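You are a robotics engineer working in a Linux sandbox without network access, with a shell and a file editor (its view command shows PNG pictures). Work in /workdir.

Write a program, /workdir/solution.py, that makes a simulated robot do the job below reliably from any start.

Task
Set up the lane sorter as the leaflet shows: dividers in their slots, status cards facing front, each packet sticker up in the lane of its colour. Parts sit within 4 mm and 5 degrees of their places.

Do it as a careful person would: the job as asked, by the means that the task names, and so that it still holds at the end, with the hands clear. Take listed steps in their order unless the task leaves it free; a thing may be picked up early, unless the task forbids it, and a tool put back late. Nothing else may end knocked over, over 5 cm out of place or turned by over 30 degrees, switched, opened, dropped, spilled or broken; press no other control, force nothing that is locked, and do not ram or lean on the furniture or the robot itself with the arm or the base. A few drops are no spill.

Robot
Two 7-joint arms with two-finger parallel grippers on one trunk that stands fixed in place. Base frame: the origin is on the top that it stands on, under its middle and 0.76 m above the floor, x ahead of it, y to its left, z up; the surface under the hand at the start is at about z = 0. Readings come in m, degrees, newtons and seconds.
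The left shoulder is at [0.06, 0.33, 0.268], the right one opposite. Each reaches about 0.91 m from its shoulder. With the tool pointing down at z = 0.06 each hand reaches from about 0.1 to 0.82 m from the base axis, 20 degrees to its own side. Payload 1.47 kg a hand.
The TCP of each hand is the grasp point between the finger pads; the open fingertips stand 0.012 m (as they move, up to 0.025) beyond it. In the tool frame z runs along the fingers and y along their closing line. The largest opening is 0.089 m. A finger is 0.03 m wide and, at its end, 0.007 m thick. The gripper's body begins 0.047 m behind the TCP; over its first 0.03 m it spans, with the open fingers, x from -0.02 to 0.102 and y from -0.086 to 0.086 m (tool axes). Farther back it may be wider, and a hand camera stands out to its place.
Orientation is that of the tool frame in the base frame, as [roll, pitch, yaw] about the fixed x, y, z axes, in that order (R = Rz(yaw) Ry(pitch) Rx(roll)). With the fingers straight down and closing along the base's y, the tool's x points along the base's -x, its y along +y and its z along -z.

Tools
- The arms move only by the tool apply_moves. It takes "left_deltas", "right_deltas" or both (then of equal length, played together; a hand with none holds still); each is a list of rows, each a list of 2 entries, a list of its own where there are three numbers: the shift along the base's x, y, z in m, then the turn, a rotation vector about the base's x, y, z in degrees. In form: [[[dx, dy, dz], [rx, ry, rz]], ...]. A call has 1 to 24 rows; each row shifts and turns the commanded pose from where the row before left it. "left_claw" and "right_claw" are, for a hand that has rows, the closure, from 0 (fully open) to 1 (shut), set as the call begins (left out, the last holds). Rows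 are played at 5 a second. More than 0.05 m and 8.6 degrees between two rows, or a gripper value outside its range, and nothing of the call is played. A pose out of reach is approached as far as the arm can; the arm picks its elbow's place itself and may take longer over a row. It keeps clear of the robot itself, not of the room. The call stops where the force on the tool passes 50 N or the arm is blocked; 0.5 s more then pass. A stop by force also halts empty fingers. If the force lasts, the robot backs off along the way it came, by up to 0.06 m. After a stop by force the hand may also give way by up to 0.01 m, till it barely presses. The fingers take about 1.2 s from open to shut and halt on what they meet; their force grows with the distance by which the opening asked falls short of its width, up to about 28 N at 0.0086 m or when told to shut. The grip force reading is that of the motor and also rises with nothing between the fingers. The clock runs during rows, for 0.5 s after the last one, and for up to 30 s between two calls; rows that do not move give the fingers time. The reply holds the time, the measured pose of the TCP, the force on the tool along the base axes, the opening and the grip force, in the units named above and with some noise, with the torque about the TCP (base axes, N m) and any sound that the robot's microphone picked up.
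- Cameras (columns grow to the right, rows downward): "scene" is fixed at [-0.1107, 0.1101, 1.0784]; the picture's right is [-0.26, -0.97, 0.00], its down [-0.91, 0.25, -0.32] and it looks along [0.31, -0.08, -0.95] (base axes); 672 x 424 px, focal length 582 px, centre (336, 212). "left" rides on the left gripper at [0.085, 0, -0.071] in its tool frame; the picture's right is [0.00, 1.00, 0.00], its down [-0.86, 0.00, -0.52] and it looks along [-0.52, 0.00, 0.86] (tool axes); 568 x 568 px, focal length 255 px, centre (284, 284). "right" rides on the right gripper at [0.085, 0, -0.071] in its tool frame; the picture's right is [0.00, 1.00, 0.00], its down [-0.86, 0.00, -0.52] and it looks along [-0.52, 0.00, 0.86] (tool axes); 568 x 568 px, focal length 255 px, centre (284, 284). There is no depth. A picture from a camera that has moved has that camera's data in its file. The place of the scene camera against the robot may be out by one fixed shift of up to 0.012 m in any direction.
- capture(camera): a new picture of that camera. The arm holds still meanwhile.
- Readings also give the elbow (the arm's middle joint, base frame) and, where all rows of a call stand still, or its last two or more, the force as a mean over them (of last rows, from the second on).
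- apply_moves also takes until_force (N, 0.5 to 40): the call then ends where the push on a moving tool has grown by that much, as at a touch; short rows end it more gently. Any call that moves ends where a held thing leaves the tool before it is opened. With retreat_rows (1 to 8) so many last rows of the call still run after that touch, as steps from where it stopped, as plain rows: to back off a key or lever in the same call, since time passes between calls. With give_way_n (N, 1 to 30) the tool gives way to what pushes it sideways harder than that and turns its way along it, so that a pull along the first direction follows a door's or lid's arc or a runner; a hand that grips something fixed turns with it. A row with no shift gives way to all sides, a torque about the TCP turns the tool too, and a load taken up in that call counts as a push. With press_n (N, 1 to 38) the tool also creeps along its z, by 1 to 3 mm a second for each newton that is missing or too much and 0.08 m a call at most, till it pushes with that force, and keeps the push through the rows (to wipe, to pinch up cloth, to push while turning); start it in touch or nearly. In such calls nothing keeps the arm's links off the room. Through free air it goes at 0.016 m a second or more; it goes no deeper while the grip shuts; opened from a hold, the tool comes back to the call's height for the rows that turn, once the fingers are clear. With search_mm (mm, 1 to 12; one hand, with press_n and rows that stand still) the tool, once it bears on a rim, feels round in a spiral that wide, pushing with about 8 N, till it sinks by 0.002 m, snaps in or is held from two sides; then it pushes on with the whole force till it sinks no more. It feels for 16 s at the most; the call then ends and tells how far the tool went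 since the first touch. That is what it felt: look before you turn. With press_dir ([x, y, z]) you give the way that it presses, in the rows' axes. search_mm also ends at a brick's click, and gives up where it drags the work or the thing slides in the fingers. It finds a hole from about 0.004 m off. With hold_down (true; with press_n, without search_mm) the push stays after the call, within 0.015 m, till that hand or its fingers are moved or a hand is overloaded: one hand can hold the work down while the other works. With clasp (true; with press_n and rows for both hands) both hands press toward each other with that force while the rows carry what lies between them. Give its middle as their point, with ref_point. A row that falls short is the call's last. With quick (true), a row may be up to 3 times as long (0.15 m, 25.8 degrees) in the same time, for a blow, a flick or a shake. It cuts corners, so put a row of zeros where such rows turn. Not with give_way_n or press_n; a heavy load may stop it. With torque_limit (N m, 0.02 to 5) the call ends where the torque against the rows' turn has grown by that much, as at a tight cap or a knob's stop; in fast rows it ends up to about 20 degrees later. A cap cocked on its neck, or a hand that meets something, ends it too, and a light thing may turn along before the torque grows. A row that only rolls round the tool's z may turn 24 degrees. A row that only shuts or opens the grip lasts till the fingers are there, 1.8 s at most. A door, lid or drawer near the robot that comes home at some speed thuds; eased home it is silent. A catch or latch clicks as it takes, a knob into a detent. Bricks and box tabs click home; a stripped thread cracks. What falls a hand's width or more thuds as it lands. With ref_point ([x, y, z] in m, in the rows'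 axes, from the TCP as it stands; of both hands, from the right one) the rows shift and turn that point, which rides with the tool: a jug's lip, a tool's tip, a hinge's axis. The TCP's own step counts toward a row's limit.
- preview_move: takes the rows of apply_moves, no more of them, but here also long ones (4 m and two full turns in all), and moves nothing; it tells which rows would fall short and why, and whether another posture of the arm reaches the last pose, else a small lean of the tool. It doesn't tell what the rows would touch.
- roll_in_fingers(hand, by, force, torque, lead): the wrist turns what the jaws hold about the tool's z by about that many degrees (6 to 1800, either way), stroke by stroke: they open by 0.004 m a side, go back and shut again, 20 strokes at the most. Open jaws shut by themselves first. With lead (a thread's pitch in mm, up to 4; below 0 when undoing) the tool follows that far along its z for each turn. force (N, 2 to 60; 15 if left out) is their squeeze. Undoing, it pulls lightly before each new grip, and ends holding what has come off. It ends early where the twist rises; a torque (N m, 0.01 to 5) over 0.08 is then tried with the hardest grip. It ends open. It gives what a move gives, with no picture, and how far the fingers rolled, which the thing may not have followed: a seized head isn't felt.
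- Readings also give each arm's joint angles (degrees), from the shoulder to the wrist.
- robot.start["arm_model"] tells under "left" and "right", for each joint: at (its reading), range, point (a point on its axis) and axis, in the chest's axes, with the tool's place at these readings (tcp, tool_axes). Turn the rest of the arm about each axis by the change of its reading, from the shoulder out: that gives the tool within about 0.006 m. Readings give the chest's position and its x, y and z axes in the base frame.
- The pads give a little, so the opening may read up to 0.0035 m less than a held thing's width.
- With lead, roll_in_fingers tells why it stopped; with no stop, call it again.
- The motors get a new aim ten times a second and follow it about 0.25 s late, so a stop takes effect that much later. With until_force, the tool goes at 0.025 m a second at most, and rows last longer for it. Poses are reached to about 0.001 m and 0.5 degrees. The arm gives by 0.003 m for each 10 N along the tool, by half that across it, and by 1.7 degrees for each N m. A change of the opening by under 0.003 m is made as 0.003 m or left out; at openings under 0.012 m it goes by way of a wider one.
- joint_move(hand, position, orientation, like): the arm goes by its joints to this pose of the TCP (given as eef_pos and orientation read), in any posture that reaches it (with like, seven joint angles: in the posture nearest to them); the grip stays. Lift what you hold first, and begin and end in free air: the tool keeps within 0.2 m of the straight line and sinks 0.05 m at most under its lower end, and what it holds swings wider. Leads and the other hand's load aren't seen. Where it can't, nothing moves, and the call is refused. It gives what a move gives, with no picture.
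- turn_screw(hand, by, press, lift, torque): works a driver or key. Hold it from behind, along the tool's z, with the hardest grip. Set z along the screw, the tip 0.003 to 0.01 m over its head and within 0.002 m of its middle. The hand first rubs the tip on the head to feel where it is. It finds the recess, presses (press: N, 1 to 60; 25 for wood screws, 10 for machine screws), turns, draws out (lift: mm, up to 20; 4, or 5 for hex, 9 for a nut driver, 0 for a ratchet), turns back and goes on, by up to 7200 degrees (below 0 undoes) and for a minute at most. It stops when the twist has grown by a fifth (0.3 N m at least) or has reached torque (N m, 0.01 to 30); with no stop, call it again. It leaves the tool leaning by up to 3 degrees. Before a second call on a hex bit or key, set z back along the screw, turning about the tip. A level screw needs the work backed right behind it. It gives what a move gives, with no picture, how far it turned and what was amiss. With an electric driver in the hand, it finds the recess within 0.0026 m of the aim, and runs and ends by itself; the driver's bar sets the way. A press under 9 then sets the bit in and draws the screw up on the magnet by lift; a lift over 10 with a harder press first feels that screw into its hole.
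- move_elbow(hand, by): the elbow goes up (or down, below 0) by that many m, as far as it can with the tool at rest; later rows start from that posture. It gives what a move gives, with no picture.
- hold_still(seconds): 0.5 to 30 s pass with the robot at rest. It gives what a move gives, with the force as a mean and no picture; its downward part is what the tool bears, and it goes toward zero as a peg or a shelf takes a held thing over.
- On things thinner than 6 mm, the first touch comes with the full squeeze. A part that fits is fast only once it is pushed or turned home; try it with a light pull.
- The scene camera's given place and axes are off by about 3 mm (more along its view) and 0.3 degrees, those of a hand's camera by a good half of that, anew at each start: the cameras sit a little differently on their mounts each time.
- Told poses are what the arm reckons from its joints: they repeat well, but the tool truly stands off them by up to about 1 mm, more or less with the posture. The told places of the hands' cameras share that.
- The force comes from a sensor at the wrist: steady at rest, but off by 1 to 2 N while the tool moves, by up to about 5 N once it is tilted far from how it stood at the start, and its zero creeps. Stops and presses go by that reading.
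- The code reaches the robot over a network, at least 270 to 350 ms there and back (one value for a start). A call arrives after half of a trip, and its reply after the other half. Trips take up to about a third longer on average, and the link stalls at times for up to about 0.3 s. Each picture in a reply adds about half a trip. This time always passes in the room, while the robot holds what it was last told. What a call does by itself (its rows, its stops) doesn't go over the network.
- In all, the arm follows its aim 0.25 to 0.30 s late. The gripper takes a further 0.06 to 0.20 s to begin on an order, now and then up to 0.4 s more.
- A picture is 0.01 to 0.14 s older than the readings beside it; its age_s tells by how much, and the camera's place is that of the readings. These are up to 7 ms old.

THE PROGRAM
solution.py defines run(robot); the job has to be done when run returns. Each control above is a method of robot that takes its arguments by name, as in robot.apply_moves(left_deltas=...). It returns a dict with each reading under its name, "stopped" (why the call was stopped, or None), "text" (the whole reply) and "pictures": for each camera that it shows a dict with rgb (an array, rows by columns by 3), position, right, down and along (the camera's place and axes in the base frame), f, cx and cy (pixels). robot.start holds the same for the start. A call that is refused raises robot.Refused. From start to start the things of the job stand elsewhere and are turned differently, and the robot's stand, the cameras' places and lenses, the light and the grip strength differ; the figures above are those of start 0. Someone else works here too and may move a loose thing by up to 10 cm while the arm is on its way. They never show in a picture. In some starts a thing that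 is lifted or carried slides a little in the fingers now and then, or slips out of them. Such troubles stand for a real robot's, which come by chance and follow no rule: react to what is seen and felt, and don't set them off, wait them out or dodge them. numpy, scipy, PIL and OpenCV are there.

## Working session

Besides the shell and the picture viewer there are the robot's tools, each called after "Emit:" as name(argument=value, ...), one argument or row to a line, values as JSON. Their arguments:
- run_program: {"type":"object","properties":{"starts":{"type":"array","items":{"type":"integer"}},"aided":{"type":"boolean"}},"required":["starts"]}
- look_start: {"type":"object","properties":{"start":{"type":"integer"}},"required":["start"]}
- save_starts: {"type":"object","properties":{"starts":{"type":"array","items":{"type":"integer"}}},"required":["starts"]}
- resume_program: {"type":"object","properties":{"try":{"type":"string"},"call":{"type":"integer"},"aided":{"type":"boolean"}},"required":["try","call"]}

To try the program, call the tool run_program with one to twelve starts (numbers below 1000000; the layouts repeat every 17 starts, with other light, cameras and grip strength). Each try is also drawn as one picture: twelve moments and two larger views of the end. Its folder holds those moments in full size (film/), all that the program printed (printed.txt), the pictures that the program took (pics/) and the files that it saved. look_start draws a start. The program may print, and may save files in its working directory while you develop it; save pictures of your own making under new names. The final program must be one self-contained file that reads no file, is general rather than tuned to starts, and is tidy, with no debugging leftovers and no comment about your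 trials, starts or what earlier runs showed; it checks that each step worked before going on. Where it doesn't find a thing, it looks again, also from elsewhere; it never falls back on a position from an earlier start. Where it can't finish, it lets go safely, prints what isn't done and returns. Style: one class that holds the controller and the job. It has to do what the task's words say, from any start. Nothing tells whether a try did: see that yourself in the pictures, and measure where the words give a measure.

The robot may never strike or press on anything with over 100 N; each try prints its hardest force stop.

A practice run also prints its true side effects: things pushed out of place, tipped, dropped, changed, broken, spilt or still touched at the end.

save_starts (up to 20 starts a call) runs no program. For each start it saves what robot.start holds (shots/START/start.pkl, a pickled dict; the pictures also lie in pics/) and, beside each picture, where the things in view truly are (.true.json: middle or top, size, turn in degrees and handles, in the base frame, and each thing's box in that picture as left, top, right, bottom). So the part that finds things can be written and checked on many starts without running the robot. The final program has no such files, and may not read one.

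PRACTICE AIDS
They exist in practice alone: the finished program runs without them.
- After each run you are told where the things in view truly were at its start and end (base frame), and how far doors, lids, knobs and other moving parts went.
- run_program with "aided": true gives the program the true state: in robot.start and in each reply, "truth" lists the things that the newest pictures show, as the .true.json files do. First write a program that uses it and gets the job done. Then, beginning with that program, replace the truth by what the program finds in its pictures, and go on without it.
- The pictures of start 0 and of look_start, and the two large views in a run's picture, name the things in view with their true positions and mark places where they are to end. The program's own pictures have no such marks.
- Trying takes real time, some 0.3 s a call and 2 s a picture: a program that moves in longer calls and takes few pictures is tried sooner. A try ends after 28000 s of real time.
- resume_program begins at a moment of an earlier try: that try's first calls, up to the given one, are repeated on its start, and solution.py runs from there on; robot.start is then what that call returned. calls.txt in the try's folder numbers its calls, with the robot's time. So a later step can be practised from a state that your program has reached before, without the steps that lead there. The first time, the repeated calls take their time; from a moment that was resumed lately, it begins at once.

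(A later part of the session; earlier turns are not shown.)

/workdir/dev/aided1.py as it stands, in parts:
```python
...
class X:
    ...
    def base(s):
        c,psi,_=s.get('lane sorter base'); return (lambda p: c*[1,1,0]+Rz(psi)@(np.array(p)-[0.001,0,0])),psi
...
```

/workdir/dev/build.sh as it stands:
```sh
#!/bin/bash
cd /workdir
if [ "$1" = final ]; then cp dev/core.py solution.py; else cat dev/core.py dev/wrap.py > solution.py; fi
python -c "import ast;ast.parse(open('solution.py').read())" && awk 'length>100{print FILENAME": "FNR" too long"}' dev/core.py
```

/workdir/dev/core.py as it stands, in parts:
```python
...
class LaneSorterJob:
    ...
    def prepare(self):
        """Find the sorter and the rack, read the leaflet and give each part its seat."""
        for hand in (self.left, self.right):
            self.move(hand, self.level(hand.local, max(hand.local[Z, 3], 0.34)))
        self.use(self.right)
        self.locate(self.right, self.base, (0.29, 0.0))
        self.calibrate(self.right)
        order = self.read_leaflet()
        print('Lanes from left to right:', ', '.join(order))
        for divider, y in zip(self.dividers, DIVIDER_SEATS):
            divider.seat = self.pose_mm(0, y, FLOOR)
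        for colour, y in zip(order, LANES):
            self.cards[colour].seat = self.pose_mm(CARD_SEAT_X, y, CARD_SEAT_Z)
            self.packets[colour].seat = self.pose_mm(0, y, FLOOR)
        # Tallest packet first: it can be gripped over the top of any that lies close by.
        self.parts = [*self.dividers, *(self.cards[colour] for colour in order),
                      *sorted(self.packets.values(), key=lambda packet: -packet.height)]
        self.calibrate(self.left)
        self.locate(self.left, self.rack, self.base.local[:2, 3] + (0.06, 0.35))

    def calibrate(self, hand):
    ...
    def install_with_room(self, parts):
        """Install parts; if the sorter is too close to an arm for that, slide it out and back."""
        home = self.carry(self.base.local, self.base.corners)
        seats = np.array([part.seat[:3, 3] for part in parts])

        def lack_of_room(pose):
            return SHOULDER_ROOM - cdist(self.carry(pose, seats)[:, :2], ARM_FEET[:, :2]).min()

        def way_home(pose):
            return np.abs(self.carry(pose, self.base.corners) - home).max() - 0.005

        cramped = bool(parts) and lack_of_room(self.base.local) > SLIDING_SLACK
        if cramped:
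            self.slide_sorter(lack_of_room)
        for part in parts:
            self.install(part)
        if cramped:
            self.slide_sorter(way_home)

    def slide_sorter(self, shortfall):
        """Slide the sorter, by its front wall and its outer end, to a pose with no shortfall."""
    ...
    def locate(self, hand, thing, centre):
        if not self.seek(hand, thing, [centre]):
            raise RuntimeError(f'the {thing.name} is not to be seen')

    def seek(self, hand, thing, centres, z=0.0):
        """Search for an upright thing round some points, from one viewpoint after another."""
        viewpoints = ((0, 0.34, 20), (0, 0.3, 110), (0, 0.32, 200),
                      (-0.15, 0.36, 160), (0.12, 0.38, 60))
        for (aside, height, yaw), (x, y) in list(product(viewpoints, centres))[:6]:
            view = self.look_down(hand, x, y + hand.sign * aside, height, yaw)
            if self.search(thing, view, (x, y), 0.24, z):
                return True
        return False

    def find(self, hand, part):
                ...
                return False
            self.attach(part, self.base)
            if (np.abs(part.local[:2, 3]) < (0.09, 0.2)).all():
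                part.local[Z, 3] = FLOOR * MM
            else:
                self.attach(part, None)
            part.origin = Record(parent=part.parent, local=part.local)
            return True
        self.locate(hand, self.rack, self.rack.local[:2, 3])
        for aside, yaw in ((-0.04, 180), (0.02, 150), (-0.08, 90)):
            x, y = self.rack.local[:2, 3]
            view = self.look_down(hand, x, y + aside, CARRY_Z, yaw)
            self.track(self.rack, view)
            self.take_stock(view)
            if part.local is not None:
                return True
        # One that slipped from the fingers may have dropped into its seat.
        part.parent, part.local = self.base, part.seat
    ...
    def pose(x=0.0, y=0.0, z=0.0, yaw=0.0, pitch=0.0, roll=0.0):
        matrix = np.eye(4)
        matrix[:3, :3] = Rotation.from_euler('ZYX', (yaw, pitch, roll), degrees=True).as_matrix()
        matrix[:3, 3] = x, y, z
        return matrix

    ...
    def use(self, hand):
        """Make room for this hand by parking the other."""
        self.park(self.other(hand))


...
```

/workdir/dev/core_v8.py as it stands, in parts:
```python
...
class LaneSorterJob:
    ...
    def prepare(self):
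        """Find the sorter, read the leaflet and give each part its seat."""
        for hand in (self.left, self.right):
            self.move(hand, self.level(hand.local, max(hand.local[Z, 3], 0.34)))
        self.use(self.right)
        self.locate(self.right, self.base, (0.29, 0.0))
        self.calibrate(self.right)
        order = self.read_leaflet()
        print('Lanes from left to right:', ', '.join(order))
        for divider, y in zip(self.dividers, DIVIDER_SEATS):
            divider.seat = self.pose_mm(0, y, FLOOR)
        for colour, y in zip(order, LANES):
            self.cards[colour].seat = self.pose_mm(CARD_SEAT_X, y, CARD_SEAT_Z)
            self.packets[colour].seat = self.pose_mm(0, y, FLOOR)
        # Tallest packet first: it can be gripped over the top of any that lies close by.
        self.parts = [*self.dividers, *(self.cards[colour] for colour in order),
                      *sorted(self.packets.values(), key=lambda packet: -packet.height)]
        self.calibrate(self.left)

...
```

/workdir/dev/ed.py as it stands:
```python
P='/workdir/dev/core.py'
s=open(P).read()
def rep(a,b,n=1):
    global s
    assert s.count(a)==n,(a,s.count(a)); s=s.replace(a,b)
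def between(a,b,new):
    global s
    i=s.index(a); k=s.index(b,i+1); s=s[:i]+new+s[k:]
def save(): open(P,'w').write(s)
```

```bash
cd /workdir/dev; python - <<'E'
import ed; from ed import *
rep("""        self.locate(hand, self.rack, self.rack.local[:2, 3])
""","""        self.locate_rack(hand)
""")
rep("""        self.locate(self.left, self.rack, self.base.local[:2, 3] + (0.06, 0.35))
""","")
rep('"""Find the sorter and the rack, read the leaflet and give each part its seat."""','"""Find the sorter, read the leaflet and give each part its seat."""')
rep("""    def seek(self""","""    def locate_rack(self, hand):
        beside = self.pose(0.06, 0.35) @ self.base.local
        guess = beside if self.rack.local is None else self.rack.local
        self.locate(hand, self.rack, guess[:2, 3])

    def seek(self""")
rep("""        if cramped:
            self.slide_sorter(lack_of_room)
""","""        if cramped:
            self.use(self.left)
            self.locate_rack(self.left)
            self.slide_sorter(lack_of_room)
""")
save()
E
./build.sh
```

```text
(no output)
```

Emit:
run_program(
  starts=[44,112,27],
  aided=true,
)

```text
start 44: the program ran to its end; ended at 941 s after 584 calls; force stops 0; side effects: none; picture: runs/052_start44/film.png
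truly, at the start (base frame, m): lane sorter base middle [0.157, -0.162, 0.053], turned -176.0 degrees; short lane divider middle [0.355, 0.205, 0.042], turned -92.0 degrees; short lane divider middle [0.354, 0.16, 0.042], turned -92.0 degrees; short lane divider middle [0.353, 0.115, 0.042], turned -92.0 degrees; yellow status card middle [0.326, 0.043, 0.039], turned -92.0 degrees; blue status card middle [0.426, 0.04, 0.039], turned -92.0 degrees; green status card middle [0.276, 0.044, 0.039], turned -92.0 degrees; red status card middle [0.376, 0.041, 0.039], turned -92.0 degrees; yellow-stickered packet middle [0.426, -0.627, 0.024], turned -96.0 degrees; blue-stickered packet middle [0.279, -0.526, 0.02], turned -96.0 degrees; green-stickered packet middle [0.271, -0.611, 0.022], turned -96.0 degrees; red-stickered packet middle [0.435, -0.541, 0.027], turned -96.0 degrees; status card middle [0.188, -0.785, 0.033], turned -90.0 degrees; in-progress sign stand middle [0.249, -0.785, 0.026], turned -90.0 degrees; lane sorter leaflet middle [0.535, -0.235, 0.133], turned -90.0 degrees; status card middle [0.388, -0.785, 0.033], turned -90.0 degrees
truly, at the end (base frame, m): lane sorter base middle [0.159, -0.162, 0.053], turned -179.0 degrees; short lane divider middle [0.254, -0.159, 0.047], turned -179.0 degrees; short lane divider middle [0.16, -0.162, 0.047], turned -178.0 degrees; short lane divider middle [0.064, -0.162, 0.047], turned -178.0 degrees; yellow status card middle [0.303, -0.242, 0.105], turned -179.0 degrees; blue status card middle [0.209, -0.244, 0.105], turned -179.0 degrees; green status card middle [0.115, -0.247, 0.105], turned -179.0 degrees; red status card middle [0.02, -0.249, 0.105], turned -179.0 degrees; yellow-stickered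 packet middle [0.301, -0.157, 0.034], turned -179.0 degrees; blue-stickered packet middle [0.207, -0.16, 0.03], turned -179.0 degrees; green-stickered packet middle [0.112, -0.162, 0.032], turned -178.0 degrees; red-stickered packet middle [0.016, -0.164, 0.037], turned -179.0 degrees; tall carton middle [0.317, 0.545, 0.143], turned -97.0 degrees; left end divider middle [0.445, 0.294, 0.045], turned -91.0 degrees; packet tray middle [0.353, -0.576, 0.007], turned -96.0 degrees; status card middle [0.388, -0.785, 0.033], turned -90.0 degrees
Lanes from left to right: yellow, blue, green, red
The blue card did not come to rest in its seat; lifting it again.
The blue card did not come to rest in its seat; lifting it again.
Sliding the sorter: it caught on something.
The lane sorter is set up.

start 112: the program ran to its end; ended at 935 s after 618 calls; force stops 0; side effects: none; picture: runs/052_start112/film.png
truly, at the start (base frame, m): lane sorter base middle [0.157, -0.162, 0.053], turned -176.0 degrees; short lane divider middle [0.355, 0.205, 0.042], turned -92.0 degrees; short lane divider middle [0.354, 0.16, 0.042], turned -92.0 degrees; short lane divider middle [0.353, 0.115, 0.042], turned -92.0 degrees; yellow status card middle [0.326, 0.043, 0.039], turned -92.0 degrees; blue status card middle [0.426, 0.04, 0.039], turned -92.0 degrees; green status card middle [0.276, 0.044, 0.039], turned -92.0 degrees; red status card middle [0.376, 0.041, 0.039], turned -92.0 degrees; yellow-stickered packet middle [0.426, -0.627, 0.024], turned -96.0 degrees; blue-stickered packet middle [0.279, -0.526, 0.02], turned -96.0 degrees; green-stickered packet middle [0.271, -0.611, 0.022], turned -96.0 degrees; red-stickered packet middle [0.435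, -0.541, 0.027], turned -96.0 degrees; lane sorter leaflet middle [0.535, -0.235, 0.133], turned -90.0 degrees; packing slip middle [0.898, -0.345, 0.117], its own corners [[0.841, -0.315, 0.114], [0.841, -0.375, 0.114], [0.955, -0.375, 0.117], [0.955, -0.315, 0.117]], 100% lying open; crumpled green bag middle [0.74, -0.534, 0.03], turned -104.0 degrees; divider rack middle [0.352, 0.11, 0.014], turned -92.0 degrees
truly, at the end (base frame, m): lane sorter base middle [0.163, -0.162, 0.053], turned -178.0 degrees; short lane divider middle [0.257, -0.159, 0.047], turned -178.0 degrees; short lane divider middle [0.163, -0.162, 0.047], turned -178.0 degrees; short lane divider middle [0.067, -0.164, 0.047], turned -178.0 degrees; yellow status card middle [0.308, -0.24, 0.105], turned -178.0 degrees; blue status card middle [0.214, -0.244, 0.105], turned -178.0 degrees; green status card middle [0.12, -0.248, 0.105], turned -178.0 degrees; red status card middle [0.024, -0.252, 0.105], turned -178.0 degrees; yellow-stickered packet middle [0.305, -0.155, 0.034], turned -178.0 degrees; blue-stickered packet middle [0.211, -0.16, 0.03], turned -177.0 degrees; green-stickered packet middle [0.116, -0.164, 0.032], turned -177.0 degrees; red-stickered packet middle [0.02, -0.167, 0.037], turned -178.0 degrees; big yellow-taped carton middle [0.552, 0.547, 0.387], turned -102.0 degrees; tall carton middle [0.317, 0.545, 0.143], turned -97.0 degrees; left end divider middle [0.445, 0.294, 0.045], turned -91.0 degrees; packet tray middle [0.353, -0.576, 0.007], turned -96.0 degrees
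Lanes from left to right: yellow, blue, green, red
The yellow card did not come to rest in its seat; lifting it again.
The yellow card did not come to rest in its seat; lifting it again.
The blue card: it does not stand ready for the left hand.
The green card: it does not stand ready for the left hand.
The red card: it slipped out of the fingers.
The lane sorter is set up.

start 27: the program ran to its end; ended at 1909 s after 1261 calls; force stops 1, the hardest at 50 N; side effects: none; picture: runs/052_start27/film.png
truly, at the start (base frame, m): lane sorter base middle [0.157, -0.162, 0.053], turned -176.0 degrees; short lane divider middle [0.355, 0.205, 0.042], turned -92.0 degrees; short lane divider middle [0.354, 0.16, 0.042], turned -92.0 degrees; short lane divider middle [0.353, 0.115, 0.042], turned -92.0 degrees; yellow status card middle [0.326, 0.043, 0.039], turned -92.0 degrees; blue status card middle [0.426, 0.04, 0.039], turned -92.0 degrees; green status card middle [0.276, 0.044, 0.039], turned -92.0 degrees; red status card middle [0.376, 0.041, 0.039], turned -92.0 degrees; yellow-stickered packet middle [0.426, -0.627, 0.024], turned -96.0 degrees; blue-stickered packet middle [0.279, -0.526, 0.02], turned -96.0 degrees; red-stickered packet middle [0.435, -0.541, 0.027], turned -96.0 degrees; lane sorter leaflet middle [0.535, -0.235, 0.133], turned -90.0 degrees; packing slip middle [0.898, -0.345, 0.117], its own corners [[0.841, -0.315, 0.114], [0.841, -0.375, 0.114], [0.955, -0.375, 0.117], [0.955, -0.315, 0.117]], 100% lying open; crumpled green bag middle [0.74, -0.534, 0.03], turned -104.0 degrees; rolled grey bag middle [0.838, -0.225, 0.005], turned -79.0 degrees; battered carton middle [0.993, -0.173, 0.218], turned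 -49.0 degrees
truly, at the end (base frame, m): lane sorter base middle [0.16, -0.159, 0.053], turned -179.0 degrees; short lane divider middle [0.255, -0.157, 0.047], turned -179.0 degrees; short lane divider middle [0.16, -0.159, 0.047], turned -179.0 degrees; short lane divider middle [0.065, -0.159, 0.047], turned -179.0 degrees; yellow status card middle [0.303, -0.24, 0.105], turned -179.0 degrees; blue status card middle [0.208, -0.243, 0.105], turned -179.0 degrees; green status card middle [0.114, -0.243, 0.105], turned -179.0 degrees; red status card middle [0.02, -0.245, 0.105], turned -179.0 degrees; yellow-stickered packet middle [0.302, -0.156, 0.034], turned -179.0 degrees; blue-stickered packet middle [0.208, -0.156, 0.03], turned -179.0 degrees; green-stickered packet middle [0.112, -0.161, 0.032], turned -179.0 degrees; red-stickered packet middle [0.017, -0.16, 0.037], turned -179.0 degrees; tall carton middle [0.317, 0.545, 0.143], turned -97.0 degrees; left end divider middle [0.445, 0.294, 0.045], turned -91.0 degrees; packet tray middle [0.355, -0.577, 0.007], turned -96.0 degrees; status card middle [0.388, -0.785, 0.033], turned -90.0 degrees
Lanes from left to right: yellow, blue, green, red
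The blue card: it does not stand ready for the left hand.
The blue card did not come to rest in its seat; lifting it again.
The blue card did not come to rest in its seat; lifting it again.
The green card: it does not stand ready for the left hand.
The red packet: the hand did not get where it should.
The red packet: it does not stand ready for the right hand.
The red packet: it does not stand ready for the left hand.
The red packet: the hand did not get where it should.
The red packet: the hand did not get where it should.
The red packet: the hand did not get where it should.
The green packet: the hand did not get where it should.
The green packet: it does not stand ready for the right hand.
The green packet: it does not stand ready for the left hand.
The green packet: it needed more room.
The green packet: the grip missed.
The green packet: it needed more room.
The green packet: the hand did not get where it should.
The green packet: the hand did not get where it should.
The green packet: it needed more room.
The green packet: the hand did not get where it should.
The green packet: it needed more room.
The lane sorter is set up.
```

```bash
cd /workdir; for s in 44 112 27; do echo == $s; grep -e PATH -e BOTH -e '> slide' -e '!' -e posture -e FINAL runs/052_start$s/log.txt | cut -c1-260; done | sed 's/The call stopped//' | head -90
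```

```text
== 44
[51 92s] > slide_sorter 
[56 103s] PATH [(161, -161, -88), (177, -167, -94), (194, -182, -100), (203, -186, -108), (203, -186, -116), (202, -178, -124), (213, -161, -132), (224, -144, -132)]
[68 137s] BOTH None ('l', [0.1549, -0.0885, 0.0417], [-0.7, -1.2, -0.4], [-0.04, -0.11, 0.19], 0.008) ('r', [0.3812, -0.2062, 0.0555], [-2.4, 0.4, 0.3], [0.04, 0.09, 0.05], 0.008) []
[69 141s] BOTH None ('l', [0.1942, -0.0899, 0.0434], [1.2, -2.1, -0.3], [-0.12, -0.25, 0.35], 0.008) ('r', [0.3799, -0.2644, 0.0584], [0.8, -0.8, -1.2], [-0.01, -0.09, 0.4], 0.008) []
[70 144s] BOTH None ('l', [0.2266, -0.072, 0.0429], [0.7, -4.1, -0.4], [-0.08, 0.19, 0.7], 0.008) ('r', [0.3573, -0.2902, 0.0602], [-4.4, -0.4, 3.6], [0.21, -0.08, 0.73], 0.008) []
[71 147s] BOTH None ('l', [0.2466, -0.0503, 0.0441], [3.0, -3.3, 0.4], [0.12, 0.18, 0.09], 0.008) ('r', [0.3646, -0.276, 0.0562], [-7.3, -4.5, 4.4], [-0.4, 0.34, 0.31], 0.008) []
[81 163s] PATH [(223, -144, -131)]
[356 538s] > slide_sorter 
[362 551s] PATH [(217, -150, -131), (206, -161, -123), (207, -173, -115), (210, -181, -107), (207, -178, -99), (195, -167, -93), (175, -165, -93), (158, -160, -87)]
[374 581s] BOTH stopped in row 4 (left hand): the force on the tool changed by as much as was asked; the commanded pose now lies on the row's line, as far along as the tool got ('l', [0.2373, -0.0535, 0.0412], [-2.0, -1.6, -0.3], [-0.17, 0.16, 0.41], 0.008) ('
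[374 581s]     ! carry_sorter it caught on something
[384 596s] PATH [(218, -149, -131), (208, -161, -123), (203, -178, -115), (209, -183, -107), (206, -181, -99), (194, -170, -93), (180, -163, -91), (160, -161, -85)]
[397 628s] BOTH None ('l', [0.1964, -0.0808, 0.0394], [2.5, 2.4, -0.5], [0.13, 0.19, -0.56], 0.008) ('r', [0.3773, -0.2624, 0.056], [-5.1, 2.7, 1.0], [-0.03, 0.1, -0.63], 0.008) []
[398 632s] BOTH None ('l', [0.1728, -0.0922, 0.0436], [2.3, -3.7, -0.3], [-0.03, 0.21, -0.7], 0.008) ('r', [0.3991, -0.2104, 0.0565], [-0.6, 4.5, -0.2], [0.07, 0.02, -0.76], 0.0084) []
[399 636s] BOTH None ('l', [0.1347, -0.08, 0.0445], [1.9, -8.0, -3.4], [-0.14, -0.07, -0.74], 0.008) ('r', [0.3755, -0.1656, 0.0578], [3.9, 7.8, -2.0], [0.12, -0.1, -0.78], 0.0084) []
[400 638s] BOTH None ('l', [0.1057, -0.0779, 0.0416], [0.7, -1.1, 2.3], [-0.16, 0.12, -0.74], 0.0096) ('r', [0.3535, -0.1473, 0.0575], [7.2, 4.0, -0.1], [-0.31, -0.13, -0.73], 0.0096) []
[410 654s] PATH [(159, -161, -86)]
[455 730s]     > change_posture right
[530 857s]     > change_posture right
[584 940s] FINAL d1:[ 0.7 -0.  0. ] -1.0 d2:[-1. -1. 0.] -1.0 d3:[ 0.3 -0.  0. ] 0.0 yc:[ 1.5 -0.1 0. ] 0.0 bc:[ 1.1 -1.1 0. ] 0.0 gc:[-0.2 -2.  0. ] 0.0 rc:[-0.6 -2.  0. ] 0.0 rp:[-0.5 0.5 0.6] 0.0 yp:[1.5 0.4 0.6] 0.0 gp:[-0.2 -0.5 0.1] -1.0 bp:[ 0.2 -0.5 0.
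== 112
[45 75s] > slide_sorter 
[50 86s] PATH [(157, -161, -89), (173, -172, -95), (190, -187, -101), (203, -194, -109), (203, -194, -117), (202, -178, -125), (213, -162, -133), (228, -145, -135)]
[62 119s] BOTH None ('l', [0.1509, -0.0926, 0.0416], [-1.8, 2.6, -0.5], [0.01, 0.08, 0.17], 0.0079) ('r', [0.3752, -0.214, 0.056], [-0.9, -2.6, -1.3], [-0.1, 0.04, 0.28], 0.0079) []
[63 123s] BOTH None ('l', [0.1948, -0.0991, 0.0429], [2.0, 0.0, -0.2], [-0.08, 0.01, 0.6], 0.0079) ('r', [0.3799, -0.2741, 0.0587], [-0.4, -2.5, -1.0], [-0.02, 0.02, 0.62], 0.0079) []
[64 126s] BOTH None ('l', [0.2285, -0.0728, 0.0437], [3.1, -2.1, -1.3], [-0.07, 0.03, 0.85], 0.0084) ('r', [0.3572, -0.2911, 0.0618], [-3.0, -1.1, -0.5], [0.24, -0.06, 0.85], 0.0084) []
[65 128s] BOTH None ('l', [0.2523, -0.0537, 0.0449], [2.1, -4.7, 0.1], [-0.1, -0.1, 0.8], 0.0079) ('r', [0.3637, -0.2822, 0.0591], [-7.1, -2.7, 4.5], [0.12, 0.06, 0.89], 0.0079) []
[75 144s] PATH [(229, -142, -137)]
[120 205s] PREVIEW left hand would fall short: row 1 (row 1: the arm would meet the other arm; short by 0.029 m and 0.0 degrees; another posture of the arm reaches the last pose)
[191 301s] PREVIEW left hand would fall short: row 2, 3, 4 (row 2: the arm would meet the other arm; short by 0.055 m and 37.0 degrees; another posture of the arm reaches the last pose)
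[247 375s] PREVIEW left hand would fall short: row 1, 2 (row 1: the arm would meet the other arm; short by 0.028 m and 0.0 degrees; no clear posture reaches the last pose from here; it does with the tool turned by [-11.0, 11.0, 0.0] degrees about the base axes
[249 375s] PREVIEW left hand would fall short: row 3, 4 (row 3: the arm would meet the other arm; short by 0.026 m and 0.0 degrees; no clear posture reaches the last pose from here; it does with the tool turned by [-11.0, 11.0, 0.0] degrees about the base axes
[251 375s] PREVIEW left hand would fall short: row 1, 2 (row 1: the arm would meet the other arm; short by 0.036 m and 5.0 degrees; no clear posture reaches the last pose from here; it does with the tool turned by [-10.0, 10.0, -4.0] degrees about the base axe
[253 375s] PREVIEW left hand would fall short: row 1, 2 (row 1: the arm would meet the other arm; short by 0.019 m and 2.0 degrees; no clear posture reaches the last pose from here; it does with the tool turned by [-10.0, 10.0, 4.0] degrees about the base axes
[255 375s] PREVIEW left hand would fall short: row 4, 5 (row 4: the arm would meet the other arm; short by 0.016 m and 0.0 degrees; another posture of the arm reaches the last pose)
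[257 375s] PREVIEW left hand would fall short: row 4, 5 (row 4: the arm would meet the other arm; short by 0.034 m and 0.0 degrees; no clear posture reaches the last pose from here; it does with the tool turned by [-15.0, 0.0, -3.0] degrees about the base axes
[301 443s] PREVIEW left hand would fall short: row 4, 5 (row 4: the arm would meet the other arm; short by 0.045 m and 0.0 degrees; no clear posture reaches the last pose from here; it does with the tool turned by [-11.0, 10.0, 0.0] degrees about the base axes
[303 443s] PREVIEW left hand would fall short: row 2, 3 (row 2: the arm would meet the other arm; short by 0.047 m and 0.0 degrees; no clear posture reaches the last pose from here; it does with the tool turned by [-15.0, 0.0, 0.0] degrees about the base axes)
[305 443s] PREVIEW left hand would fall short: row 4, 5 (row 4: the arm would meet the other arm; short by 0.047 m and 0.0 degrees; another posture of the arm reaches the last pose)
[307 443s] PREVIEW left hand would fall short: row 4, 5 (row 4: the arm would meet the other arm; short by 0.045 m and 0.0 degrees; no clear posture reaches the last pose from here; it does with the tool turned by [-10.0, 10.0, 4.0] degrees about the base axes
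[309 443s] PREVIEW left hand would fall short: row 2, 3 (row 2: the arm would meet the other arm; short by 0.045 m and 0.0 degrees; no clear posture reaches the last pose from here; it does with the tool turned by [-15.0, 0.0, 3.0] degrees about the base axes)
[311 443s] PREVIEW left hand would fall short: row 2, 3 (row 2: the arm would meet the other arm; short by 0.045 m and 0.0 degrees; no clear posture reaches the last pose from here; it does with the tool turned by [-10.0, -11.0, 0.0] degrees about the base axe
[368 522s]     ! pick it slipped out of the fingers
[413 582s] > slide_sorter 
[419 593s] PATH [(226, -145, -135), (215, -157, -133), (204, -168, -125), (201, -182, -117), (209, -191, -109), (204, -185, -101), (192, -174, -95), (181, -163, -91), (161, -160, -87)]
[431 625s] BOTH None ('l', [0.2132, -0.0689, 0.0406], [1.3, 4.0, -0.1], [0.07, -0.03, -0.44], 0.0079) ('r', [0.3622, -0.2772, 0.0581], [-4.3, 0.6, 2.5], [-0.01, 0.03, -0.51], 0.0079) []
[432 628s] BOTH None ('l', [0.1906, -0.0996, 0.0443], [-0.7, 1.3, -0.3], [0.07, 0.05, -0.55], 0.0079) ('r', [0.3944, -0.2506, 0.0571], [-1.9, 2.5, 0.1], [0.19, -0.11, -0.65], 0.0079) []
[433 632s] BOTH None ('l', [0.1532, -0.0872, 0.0446], [2.9, -1.8, -0.4], [0.11, 0.19, -0.83], 0.0084) ('r', [0.387, -0.1884, 0.0579], [0.8, 3.9, -1.1], [0.1, -0.02, -0.82], 0.0084) []
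[434 635s] BOTH None ('l', [0.1096, -0.0794, 0.0434], [1.8, -2.0, -0.1], [0.05, 0.19, -0.81], 0.0088) ('r', [0.3565, -0.1477, 0.0597], [3.5, 5.3, -1.4], [0.01, -0.02, -0.81], 0.0088) []
[444 650s] PATH [(158, -161, -88)]
[489 722s]     > change_posture right
[564 849s]     > change_posture right
[618 935s] FINAL d1:[0.4 1. 0. ] 0.0 d2:[-1. 0. 0.] 0.0 d3:[-1.3 1.  0. ] 0.0 yc:[1. 0.3 0. ] 0.0 bc:[ 0.3 -0.6 0. ] 0.0 gc:[-0.4 -1.5 0. ] 0.0 rc:[-1.1 -0.4 0. ] 0.0 rp:[-1.  0.6 0.6] 0.0 yp:[1. 0.3 0.6] 0.0 gp:[-1.4 -0.5 0.1] -1.0 bp:[-0.7 -0.5 0.1] -1.0
== 27
[49 80s] > slide_sorter 
[54 90s] PATH [(161, -160, -90), (178, -175, -96), (195, -190, -102), (203, -194, -110), (203, -194, -118), (203, -182, -126), (214, -165, -134), (229, -148, -134)]
[66 121s] BOTH None ('l', [0.1521, -0.0923, 0.0402], [-1.9, 1.7, 0.0], [0.03, 0.25, -0.08], 0.0081) ('r', [0.3765, -0.2128, 0.0555], [-2.3, -1.6, -0.5], [-0.14, 0.09, 0.14], 0.0081) []
[67 125s] BOTH None ('l', [0.196, -0.098, 0.0424], [2.4, -1.5, -0.9], [-0.06, 0.17, 0.62], 0.0081) ('r', [0.3807, -0.2732, 0.0586], [-1.0, -1.3, -0.1], [-0.12, -0.03, 0.62], 0.0084) []
[68 128s] BOTH None ('l', [0.2228, -0.0811, 0.0423], [-2.9, -2.9, 0.6], [-0.13, 0.01, 0.64], 0.0093) ('r', [0.3535, -0.2998, 0.0599], [-2.1, -1.0, 4.0], [0.19, -0.08, 0.63], 0.0093) []
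[69 131s] BOTH None ('l', [0.2544, -0.0547, 0.0425], [1.2, -3.2, 0.1], [-0.28, -0.25, 0.5], 0.0081) ('r', [0.3626, -0.2851, 0.0565], [-6.2, -4.5, 0.8], [-0.27, 0.17, 0.51], 0.0081) []
[79 145s] PATH [(230, -143, -137)]
[124 204s] PREVIEW left hand would fall short: row 1 (row 1: the arm would meet the other arm; short by 0.026 m and 0.0 degrees; another posture of the arm reaches the last pose)
[196 296s] PREVIEW left hand would fall short: row 2, 3, 4 (row 2: the arm would meet the other arm; short by 0.058 m and 39.0 degrees; another posture of the arm reaches the last pose)
[206 308s] PREVIEW left hand would fall short: row 4, 5 (row 4: the arm would meet the other arm; short by 0.046 m and 39.0 degrees; another posture of the arm reaches the last pose)
[238 347s] PREVIEW left hand would fall short: row 2, 3, 4, 5 (row 2: the arm would meet the other arm; short by 0.002 m and 5.0 degrees; no clear posture reaches the last pose from here; it does with the tool turned by [-11.0, 11.0, 0.0] degrees about the bas
[240 347s] PREVIEW left hand would fall short: row 1, 2 (row 1: the arm would meet the other arm; short by 0.027 m and 0.0 degrees; no clear posture reaches the last pose from here; it does with the tool turned by [-11.0, 11.0, 0.0] degrees about the base axes
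[242 347s] PREVIEW left hand would fall short: row 2, 3, 4, 5 (row 2: the arm would meet the other arm; short by 0.004 m and 14.0 degrees; no clear posture reaches the last pose from here; it does with the tool turned by [-10.0, 10.0, -4.0] degrees about the b
[244 347s] PREVIEW left hand would fall short: row 4, 5 (row 4: the arm would meet the other arm; short by 0.017 m and 0.0 degrees; no clear posture reaches the last pose from here; it does with the tool turned by [-10.0, 10.0, 4.0] degrees about the base axes
[246 347s] PREVIEW left hand would fall short: row 1, 2 (row 1: the arm would meet the other arm; short by 0.017 m and 2.0 degrees; another posture of the arm reaches the last pose)
[248 347s] PREVIEW left hand would fall short: row 1, 2 (row 1: the arm would meet the other arm; short by 0.033 m and 4.0 degrees; no clear posture reaches the last pose from here; it does with the tool turned by [-15.0, 0.0, -3.0] degrees about the base axes
[307 427s] PREVIEW left hand would fall short: row 4, 5 (row 4: the arm would meet the other arm; short by 0.046 m and 0.0 degrees; no clear posture reaches the last pose from here; it does with the tool turned by [-11.0, 11.0, 0.0] degrees about the base axes
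[309 427s] PREVIEW left hand would fall short: row 2, 3 (row 2: the arm would meet the other arm; short by 0.046 m and 0.0 degrees; no clear posture reaches the last pose from here; it does with the tool turned by [-15.0, 0.0, 0.0] degrees about the base axes)
[311 427s] PREVIEW left hand would fall short: row 4, 5 (row 4: the arm would meet the other arm; short by 0.046 m and 0.0 degrees; another posture of the arm reaches the last pose)
[313 427s] PREVIEW left hand would fall short: row 4, 5 (row 4: the arm would meet the other arm; short by 0.044 m and 0.0 degrees; no clear posture reaches the last pose from here; it does with the tool turned by [-10.0, 10.0, 4.0] degrees about the base axes
[315 427s] PREVIEW left hand would fall short: row 2, 3 (row 2: the arm would meet the other arm; short by 0.045 m and 0.0 degrees; no clear posture reaches the last pose from here; it does with the tool turned by [-15.0, 0.0, 3.0] degrees about the base axes)
[317 427s] PREVIEW left hand would fall short: row 2, 3 (row 2: the arm would meet the other arm; short by 0.046 m and 0.0 degrees; no clear posture reaches the last pose from here; it does with the tool turned by [-11.0, -11.0, 0.0] degrees about the base axe
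[392 529s] > slide_sorter 
[398 542s] PATH [(219, -155, -135), (208, -166, -127), (203, -183, -119), (205, -197, -111), (197, -189, -103), (186, -177, -97), (174, -166, -93), (160, -158, -87)]
[410 573s] BOTH None ('l', [0.2137, -0.0704, 0.0414], [1.3, 2.5, -0.1], [-0.11, -0.12, -0.42], 0.0081) ('r', [0.3638, -0.278, 0.0584], [-4.4, -0.3, 3.5], [-0.02, 0.16, -0.37], 0.0081) []
[411 576s] BOTH None ('l', [0.1868, -0.1052, 0.0462], [-1.2, 2.1, -0.3], [0.01, -0.04, -0.65], 0.0081) ('r', [0.3889, -0.259, 0.0571], [-3.4, 1.6, 0.1], [-0.01, 0.09, -0.65], 0.0084) []
[412 580s] BOTH None ('l', [0.1469, -0.089, 0.0468], [2.0, -5.4, -2.8], [-0.06, -0.02, -0.61], 0.0081) ('r', [0.3784, -0.1945, 0.059], [3.0, 6.6, -4.0], [0.15, -0.07, -0.6], 0.0081) []
[413 583s] BOTH None ('l', [0.1081, -0.0748, 0.045], [2.6, -0.4, -0.1], [-0.05, -0.1, -0.65], 0.0093) ('r', [0.3534, -0.1471, 0.0594], [3.3, 3.8, -2.6], [0.04, -0.02, -0.64], 0.0093) []
[423 598s] PATH [(160, -162, -87)]
[458 656s]     ! place the hand did not get where it should
[473 681s] PREVIEW right hand would fall short: row 6 (row 6: the arm would meet the robot's body; short by 0.065 m and 0.0 degrees; another posture of the arm reaches the last pose)
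[475 681s] PREVIEW right hand would fall short: row 6 (row 6: the arm would meet the robot's body; short by 0.077 m and 0.0 degrees; another posture of the arm reaches the last pose)
[479 692s] PREVIEW left hand would fall short: row 2, 3 (row 2: the arm is stretched; short by 0.296 m and 60.0 degrees; no clear posture reaches the last pose from here)
[480 692s] PREVIEW left hand would fall short: row 2, 3 (row 2: the arm is stretched; short by 0.307 m and 62.0 degrees; no clear posture reaches the last pose from here)
[481 692s] PREVIEW left hand would fall short: row 2, 3 (row 2: the arm is stretched; short by 0.319 m and 64.0 degrees; no clear posture reaches the last pose from here)
```

```bash
cd /workdir; sed -n '/> install blue card/,/> install green card/p' runs/052_start44/log.txt | cut -c1-230 | sed 's/  */ /g' | head -70
```

```text
[230 372s] > install blue card
[230 372s] > pick left blue card
[234 379s] go l [485. 42. 220. 89. 0. 0.] off [-0.4 -0.6 0.1] gap 20.0 F [0.6 0.4 0. ] q [ 20 9 15 108 -2 64 -55] ez 0.55 [14 28] 
[236 380s] fit #38 blue card 1.00 d [-0.8 -2.6 0. -0.3 0.2 0. ] err [-1. 0. -0.] 0.6
[240 384s] go l [424. 40. 220. 89. 0. 0.] off [ 0.3 0.4 -0.1] gap 22.8 F [ 0.6 0.5 -0.1] q [ 22 0 16 119 0 61 -53] ez 0.56 [ 9 29] 
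[241 385s] go l [424. 40. 112. 89. 0. 0.] off [-0.8 0.1 -0.3] gap 22.8 F [0.4 0.3 0.1] q [ 22 9 16 127 -4 44 -50] ez 0.55 [14 27] 
[243 387s] fit #39 blue card 1.00 d [ 0.7 -0. -0. 0.1 0.1 0. ] err [-0.2 0. -0. ] 0.7
[244 390s] go l [425. 40. 72. 89. -0. 0.] off [ 0.7 -0.3 -0.3] gap 22.8 F [0.6 0.3 0. ] q [ 23 14 16 128 -6 38 -49] ez 0.54 [16 27] 
[246 392s] fit #40 blue card 1.00 d [ 0.3 0. -0. -0.1 -0.3 -0. ] err [-0.1 0. -0. ] 0.6
[247 394s] go l [426. 40. 72. 88. 0. 0.] off [-0.2 0. -0.1] gap 2.0 F [-0.1 0.3 0. ] q [ 23 14 16 128 -6 38 -49] ez 0.54 [16 27] 
[248 396s] go l [426. 40. 107. 88. 0. 0.] off [-0.7 0.1 0.4] gap 2.0 F [ 0.4 0.2 -0.4] q [ 22 10 17 127 -4 44 -50] ez 0.55 [14 27] 
[248 396s] > place left blue card
[250 397s] go l [425. 40. 220. 88. 0. 0.] off [ 0.5 0.3 -0.1] gap 2.0 F [ 0.5 0.4 -0.6] q [ 21 0 17 118 0 62 -53] ez 0.56 [10 29] 
[251 402s] go l [ 260. -201. 220. -43. 0. 0.] off [ 0.5 -1.2 -0.1] gap 2.0 F [ 0.5 0.4 -0.3] q [ 38 24 38 93 -15 69 -144] ez 0.52 [16 20] 
[252 403s] go l [ 208. -201. 220. -43. 0. 0.] off [-0.1 0.6 0. ] gap 2.0 F [ 0.3 0.3 -0.4] q [ 42 19 38 98 -13 67 -140] ez 0.53 [13 21] 
[254 404s] fit #41 sorter base 0.99 d [-0.6 -0.1 0. -0. 0. 0. ] err [ 0.6 -0.7 -0.5] -0.2
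[256 407s] go l [ 199. -238. 220. -43. 0. 0.] off [ 0. 0. -0.7] gap 2.0 F [ 0.3 0. -0.9] q [ 47 27 37 88 -17 71 -136] ez 0.51 [15 18] 
[257 408s] go l [ 199. -238. 193. -43. 0. 0.] off [ 0.5 -0.3 1. ] gap 2.0 F [ 0.6 0.3 -0.2] q [ 47 28 37 91 -18 67 -136] ez 0.51 [15 18] 
[258 411s] go l [ 199. -238. 132. -43. 0. 0.] off [-0.3 0.2 32.3] gap 2.0 F [ 0.5 1.4 -0.5] q [ 47 30 36 94 -19 63 -135] ez 0.50 [16 17] stopped in row 8 (left hand): the force on the tool changed by as mu
[260 412s] go l [ 198. -238. 220. -43. 0. 0.] off [ 0. 0.2 -0.3] gap 2.0 F [ 0.7 0.3 -0.6] q [ 46 27 38 88 -17 71 -136] ez 0.51 [15 18] 
[261 414s] go l [ 208. -200. 220. -43. 0. 0.] off [-0.2 -0.1 0. ] gap 2.0 F [0.7 0.5 0. ] q [ 40 20 39 98 -13 67 -140] ez 0.53 [14 21] 
[263 415s] fit #42 sorter base 0.99 d [ 0. -0.1 0. 0. 0. 0. ] err [ 0.7 -0.8 -0.5] -0.1
[265 417s] go l [ 200. -239. 220. -43. 0. 0.] off [ 1.4 0.2 -0.3] gap 2.0 F [ 0.7 0.2 -0.3] q [ 46 27 38 88 -17 70 -136] ez 0.51 [15 18] 
[266 418s] go l [ 200. -239. 193. -43. 0. 0.] off [-0.4 -0.2 0.6] gap 2.0 F [1.3 0.4 0.1] q [ 46 28 38 91 -19 67 -135] ez 0.51 [15 18] 
[267 421s] go l [ 200. -239. 132. -43. 0. 0.] off [-1.2 0.4 31.8] gap 2.0 F [ 1.1 0.9 -0.6] q [ 46 31 37 93 -20 64 -134] ez 0.50 [16 17] stopped in row 8 (left hand): the force on the tool changed by as mu
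[269 422s] go l [ 198. -239. 220. -43. 0. 0.] off [ 0.1 -0.4 1.3] gap 2.0 F [ 0.5 0.2 -0.4] q [ 46 28 39 87 -18 72 -136] ez 0.51 [15 18] 
[270 424s] go l [ 208. -200. 220. -43. 0. 0.] off [-0.4 0.5 -0.3] gap 2.0 F [ 0.8 0.2 -0.3] q [ 40 20 40 98 -14 67 -139] ez 0.53 [14 21] 
[272 425s] fit #43 sorter base 1.00 d [ 0.1 0.1 0. -0. 0. 0. ] err [ 0.8 -0.7 -0.5] -0.2
[274 428s] go l [ 197. -237. 220. -43. 0. 0.] off [ 0.8 -0.4 -0.1] gap 2.0 F [ 0.6 0.2 -0.2] q [ 45 28 39 88 -18 71 -136] ez 0.51 [15 18] 
[275 429s] go l [ 197. -237. 193. -43. 0. 0.] off [-0.2 0. -0.3] gap 2.0 F [ 0.5 0.2 -0.1] q [ 45 28 39 92 -19 67 -134] ez 0.51 [15 18] 
[276 432s] go l [ 197. -237. 132. -43. 0. 0.] off [0. 0.3 6.1] gap 2.0 F [0.6 1. 0.9] q [ 46 32 38 96 -22 60 -133] ez 0.49 [17 17] stopped in row 13 (left hand): the force on the tool changed by as muc 
[277 434s] go l [ 198. -237. 138. -43. 0. -0.] off [ 0.1 -0.1 -0.1] gap 20.0 F [0.5 0.3 0. ] q [ 46 32 38 96 -22 60 -133] ez 0.49 [17 17] 
[277 434s] > check left blue card
[279 436s] go l [ 198. -237. 220. -43. 0. -0.] off [-0.8 0.5 0.1] gap 20.0 F [ 0.7 0.5 -0.3] q [ 45 28 40 88 -18 71 -135] ez 0.51 [15 18] 
[280 437s] go l [ 238. -193. 220. -43. 0. 0.] off [ 0.1 -1. 0.6] gap 20.0 F [ 0.5 0.5 -0.2] q [ 36 21 41 97 -14 68 -142] ez 0.53 [15 21] 
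[282 439s] fit #44 sorter base 0.99 d [-0. 0. 0. -0. 0. 0.] err [ 0.7 -0.6 -0.5] -0.2
[282 439s] > is_seated blue card 
[282 439s] fit #44 blue card 1.00 d [ 0. 0. 0.3 0. 0. -0.5] err [-0.2 0.3 0.3] -0.2
[282 439s] < is_seated True
[282 439s] < check True
[282 439s] > install green card
```

```bash
cd /workdir; sed -n '/> install red packet/,/> install yellow packet/p' runs/052_start27/log.txt | grep -v -e 'fit #' -e search | cut -c1-210 | sed 's/  */ /g' | head -48; grep -n -B4 -A2 "passed\|50 N\|over" runs/052_start27/log.txt | cut -c1-230 | sed 's/  */ /g' | head -30
```

```text
[423 598s] > install red packet
[425 600s] go l [260. -77. 220. 183. 0. -0.] off [0.3 0.1 0. ] gap 88.7 F [-0.3 -0.1 -0.4] q [ 44 -3 19 121 1 61 66] ez 0.56 [ 7 29] 
[426 603s] go l [300. 292. 400. 170. 0. 0.] off [-0.5 0.9 0.2] gap 88.7 F [-0.7 -0.1 -0.4] q [ 37 -46 -15 124 -11 100 14] ez 0.51 [-7 44] 
[426 603s] > seek right red packet
[429 611s] go r [ 260. -488. 340. -380. 0. 0.] off [-0.8 -1.5 0.6] gap 20.3 F [0.2 0.1 0.2] q [-42 -44 3 135 2 89 160] ez 0.52 [ -6 -21] 
[431 612s] > pick right red packet
[435 617s] go r [ 434. -540. 220. -366. 0. 0.] off [ 0.1 0.8 -0.6] gap 88.7 F [0.1 0.6 0. ] q [-38 -7 9 126 1 61 155] ez 0.56 [ 7 -33] 
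[439 624s] go r [ 435. -541. 220. -366. 0. 0.] off [-0.5 -0.3 0.5] gap 71.9 F [0.2 0.4 0.2] q [-38 -7 9 126 1 61 155] ez 0.56 [ 7 -33] 
[440 627s] go r [ 435. -541. 89. -366. 0. 0.] off [ 0.7 0.1 -0.5] gap 71.9 F [0.2 0.3 0.3] q [-37 6 8 136 -2 39 158] ez 0.55 [ 12 -37] 
[443 631s] go r [ 435. -541. 48. -365. 0. 0.] off [-0.6 0. -0.1] gap 71.9 F [0.3 0.3 0.2] q [-37 11 7 137 -3 32 159] ez 0.55 [ 15 -38] 
[446 635s] go r [ 435. -541. 48. -366. 0. -0.] off [0.1 0.2 0.1] gap 47.3 F [0. 0.3 0.8] q [-37 11 7 137 -3 32 158] ez 0.55 [ 15 -38] 
[447 637s] go r [ 435. -541. 84. -366. 0. 0.] off [-0.5 0.1 0.5] gap 47.3 F [ 0.1 0.4 -0.9] q [-37 6 7 136 -1 38 157] ez 0.55 [ 13 -37] 
[447 637s] > place right red packet
[449 639s] go r [ 434. -541. 220. -366. -0. -0.] off [ 0.2 0.5 -0.9] gap 47.3 F [ 0. 0.2 -0.9] q [-36 -7 6 126 1 61 156] ez 0.57 [ 7 -33] 
[451 647s] go r [ 260. -159. 220. -89. 0. 0.] off [-0.6 -0.1 -0.8] gap 47.3 F [ 0.2 0.2 -0.5] q [ 44 -43 -3 154 -2 69 -49] ez 0.52 [ -5 -44] 
[452 650s] go r [ 17. -159. 220. -89. 0. 0.] off [-0.2 -1.1 -0.4] gap 47.3 F [ 0.5 0.3 -0.5] q [ 65 -76 26 162 25 92 -18] ez 0.39 [ -7 -56] 
[456 653s] go r [ 17. -160. 220. -89. 0. 0.] off [0.1 0.2 0. ] gap 47.3 F [ 0.5 0.3 -0.9] q [ 65 -76 26 162 25 92 -18] ez 0.39 [ -7 -56] 
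[457 655s] go r [ 17. -160. 105. -89. 0. 0.] off [-0.1 0.6 -0.4] gap 47.3 F [-0.1 0. -0.6] q [ 88 -66 23 181 23 65 -3] ez 0.43 [ 3 -57] 
[458 656s] go r [ 17. -160. 54. -89. 0. 0.] off [ 0. 0.2 50.7] gap 47.3 F [ 0.1 0.2 -0.5] q [ 88 -66 23 181 23 65 -3] ez 0.43 [ 3 -57] 
[458 656s] ! place the hand did not get where it should
[458 656s] > put_back left
[458 656s] > put_back right
[460 658s] go r [ 17. -160. 220. -89. 0. 0.] off [ 0. 0.6 -0.6] gap 47.3 F [ 0. 0.5 -0.7] q [ 82 -70 16 164 15 86 -4] ez 0.42 [ 1 -58] 
[461 660s] go r [ 260. -160. 220. -89. 0. 0.] off [ 0.4 -1.1 0.4] gap 47.3 F [-0.2 0. -0.4] q [ 63 -46 -20 154 -15 71 -37] ez 0.51 [ 0 -49] 
[463 669s] go r [ 435. -541. 220. -365. 0. 0.] off [ 0.3 -0.7 1.1] gap 47.3 F [ 0.3 0.4 -0.4] q [-16 -7 -13 126 -2 61 157] ez 0.56 [ 7 -34] 
[464 671s] go r [ 435. -541. 109. -365. 0. 0.] off [-0.3 -0.9 -0.1] gap 47.3 F [ 0.1 0.5 -0.4] q [-16 3 -14 135 2 42 155] ez 0.56 [ 12 -36] 
[465 675s] go r [ 434. -542. 43. -366. -0. -0.] off [-0.1 0.6 5.7] gap 47.3 F [0. 0.6 0.7] q [-16 11 -13 137 5 32 153] ez 0.54 [ 16 -37] stopped in row 14 (right hand): the force on the tool c
[466 676s] go r [ 434. -541. 48. -366. -0. -0.] off [ 0.3 -0.1 -0.1] gap 52.8 F [0.2 0.2 0.6] q [-16 11 -13 137 5 32 153] ez 0.54 [ 16 -37] 
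[466 676s] > seek right red packet
[468 678s] go r [ 435. -541. 220. -366. -0. -0.] off [-0.3 -0.2 0.1] gap 52.5 F [ 0.3 0.3 -0.1] q [-15 -7 -14 126 -2 61 158] ez 0.56 [ 6 -34] 
[469 680s] go r [ 420. -541. 340. -380. 0. 0.] off [0.1 0.8 0.6] gap 52.8 F [0.2 0.2 0. ] q [-16 -12 -12 111 -2 81 172] ez 0.57 [ 4 -33] 
[471 681s] > pick right red packet
[473 681s] PREVIEW right hand would fall short: row 6 (row 6: the arm would meet the robot's body; short by 0.065 m and 0.0 degrees; another posture of the arm reaches the last pose)
[475 681s] PREVIEW right hand would fall short: row 6 (row 6: the arm would meet the robot's body; short by 0.077 m and 0.0 degrees; another posture of the arm reaches the last pose)
[475 681s] > put_back left
[475 681s] > put_back right
[478 692s] go r [ 300. -609. 400. -170. 0. 0.] off [ 1.4 0.2 -0.8] gap 52.8 F [0.3 0.3 0.4] q [ 12 -31 -43 108 -20 96 -39] ez 0.54 [ -4 -38] 
[478 692s] > pick left red packet
[479 692s] PREVIEW left hand would fall short: row 2, 3 (row 2: the arm is stretched; short by 0.296 m and 60.0 degrees; no clear posture reaches the last pose from here)
[480 692s] PREVIEW left hand would fall short: row 2, 3 (row 2: the arm is stretched; short by 0.307 m and 62.0 degrees; no clear posture reaches the last pose from here)
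[481 692s] PREVIEW left hand would fall short: row 2, 3 (row 2: the arm is stretched; short by 0.319 m and 64.0 degrees; no clear posture reaches the last pose from here)
[481 692s] > put_back left
[481 692s] > put_back right
[481 692s] > pick right red packet
[483 692s] PREVIEW right hand would fall short: row 3 (row 3: joint 2, 4 at its end (1 is at the shoulder); short by 0.016 m and 0.0 degrees; another posture of the arm reaches the last pose)
[485 692s] PREVIEW right hand would fall short: row 3 (row 3: joint 2, 4 at its end (1 is at the shoulder); short by 0.046 m and 0.0 degrees; another posture of the arm reaches the last pose)
[485 692s] > find_fallen right red packet
[487 696s] go r [ 420. -542. 250. -210. 0. 0.] off [-0.4 -0.3 -0.4] gap 88.7 F [ 0.2 -0.2 0.2] q [ 10 -13 -37 124 -9 67 7] ez 0.56 [ 3 -36] 
806-[818 1248s] go r [ 260. -291. 220. -270. 0. 0.] off [ 0.7 -1.5 0.5] gap 88.7 F [0.6 0.4 0.4] q [-14 -62 19 160 17 81 82] ez 0.45 [-16 -25] 
807-[819 1250s] go r [ 258. -291. 205. -270. 0. 0.] off [-0.6 -0.2 -0.6] gap 10.4 F [0.5 0.7 0.4] q [-14 -63 20 163 18 79 82] ez 0.45 [-16 -25] 
808-[820 1251s] go r [ 258. -292. 205. -270. 0. 0.] off [0.2 0. 0.4] gap 0.0 F [0.4 0.5 0.4] q [-14 -63 20 163 18 79 82] ez 0.45 [-16 -25] 
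809-[822 1259s] go r [ 258. -291. 55. -270. 0. 0.] off [0.4 0.3 4.1] gap 0.0 F [0.7 0.6 0.4] q [ -3 -41 23 181 24 40 86] ez 0.52 [ -9 -30] stopped in row 6 (right hand): the force on the tool changed by as muc 
810:[823 1262s] go r [ 266. -330. 60. -270. 0. 0.] off [-2. 10.8 -0.4] gap 0.0 F [0.4 0.5 0.4] q [ -9 -40 20 181 20 40 80] ez 0.52 [ -8 -28] stopped in row 12 (right hand): the force on the tool passed its limi
811-[824 1264s] go r [ 264. -320. 220. -270. 0. 0.] off [-0.5 0.4 0. ] gap 0.0 F [0.8 0.3 0.1] q [-14 -60 13 161 11 79 81] ez 0.46 [-16 -26] 
812-[824 1264s] ! take_up it needed more room
```

```bash
cd /workdir; sed -n '/> install red packet/,/> install yellow packet/p' runs/052_start44/log.txt | grep -v -e 'fit #' -e search | cut -c1-210 | sed 's/  */ /g' | tail -22;  grep -o "stopped in.*" runs/052_start27/log.txt | sed 's/row [0-9]*//' | cut -c1-60 | sort | uniq -c
```

```text
[418 670s] > pick right red packet
[422 675s] go r [ 434. -541. 220. -366. 0. 0.] off [-0.4 -0.4 0.6] gap 88.8 F [-0.5 0.1 0.1] q [-36 -7 6 126 1 62 156] ez 0.57 [ 7 -33] 
[426 682s] go r [ 434. -540. 220. -366. 0. 0.] off [ 0. 0.7 -0.9] gap 70.8 F [-0.5 0.2 -0.1] q [-36 -7 6 126 1 60 155] ez 0.56 [ 7 -33] 
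[427 684s] go r [ 434. -540. 89. -366. 0. 0.] off [0.4 0.2 0.6] gap 70.8 F [-0.6 0.3 0.1] q [-35 5 5 136 -1 39 158] ez 0.55 [ 12 -37] 
[430 689s] go r [ 435. -541. 48. -366. 0. 0.] off [-0. -0. -0.8] gap 70.8 F [-0.3 0.1 0.2] q [-34 11 5 137 -2 32 158] ez 0.55 [ 15 -38] 
[433 693s] go r [ 435. -541. 48. -366. 0. -0.] off [0. 0. 0.1] gap 47.2 F [-0.5 0.2 1. ] q [-34 11 5 137 -2 32 158] ez 0.55 [ 15 -38] 
[434 694s] go r [ 435. -541. 83. -366. 0. 0.] off [-0.3 0.7 0.7] gap 47.2 F [-0.4 0.3 -1. ] q [-34 6 5 136 -1 38 157] ez 0.55 [ 13 -37] 
[434 694s] > place right red packet
[436 697s] go r [ 434. -540. 220. -366. 0. -0.] off [-0.7 -0.4 -1.5] gap 47.2 F [-0.3 0. -0.8] q [-33 -7 4 126 1 61 156] ez 0.56 [ 7 -33] 
[438 706s] go r [ 260. -165. 220. -88. 0. 0.] off [-0.7 -0.9 -0.5] gap 47.2 F [-0.4 0.1 -0.8] q [ 45 -44 -5 155 -4 69 -49] ez 0.51 [ -5 -45] 
[439 708s] go r [ 17. -165. 220. -88. 0. 0.] off [ 0. -1. 0.] gap 47.2 F [-0.6 0.2 -0.9] q [ 66 -77 25 163 24 93 -19] ez 0.38 [ -7 -57] 
[443 711s] go r [ 17. -165. 220. -89. 0. 0.] off [0.8 0.2 0.6] gap 47.2 F [-0.4 0. -1.1] q [ 65 -77 25 162 25 93 -18] ez 0.38 [ -7 -56] 
[444 715s] go r [ 17. -165. 104. -89. 0. 0.] off [-0.9 0.2 0.1] gap 47.2 F [-0.5 0.2 -0.7] q [135 -76 -41 180 -41 76 43] ez 0.38 [ 27 -50] 
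[445 718s] go r [ 17. -165. 53. -89. 0. 0.] off [-0.4 0.7 4.2] gap 47.2 F [-0.3 0.2 -0.8] q [147 -90 -73 181 -73 90 57] ez 0.28 [ 33 -44] stopped in row 11 (right hand): the force on the too
[446 720s] go r [ 16. -164. 58. -89. -0. -0.] off [ 1.4 -0.2 0.1] gap 52.8 F [-0.3 0.1 0. ] q [146 -90 -73 181 -72 90 57] ez 0.28 [ 33 -45] 
[446 720s] > check right red packet
[448 722s] go r [ 16. -164. 220. -89. -0. -0.] off [-1.6 -1. 0.5] gap 52.8 F [-0.6 0.1 0.2] q [155 -82 -30 161 -30 98 54] ez 0.36 [ 32 -42] 
[449 724s] go r [ 15. -165. 220. -89. -0. 0.] off [ 0.1 0.2 -0.1] gap 88.8 F [-0.5 0.1 0.2] q [155 -82 -31 161 -30 98 54] ez 0.36 [ 32 -42] 
[451 725s] > is_seated red packet 
[451 725s] < is_seated True
[451 725s] < check True
[451 725s] > install yellow packet
      8 stopped in  (left hand): the force on the tool changed by as
      1 stopped in  (left hand): the held thing left the tool; the c
     16 stopped in  (right hand): the force on the tool changed by a
      1 stopped in  (right hand): the force on the tool passed its l
      2 stopped in  (right hand): the held thing left the tool; the 
```

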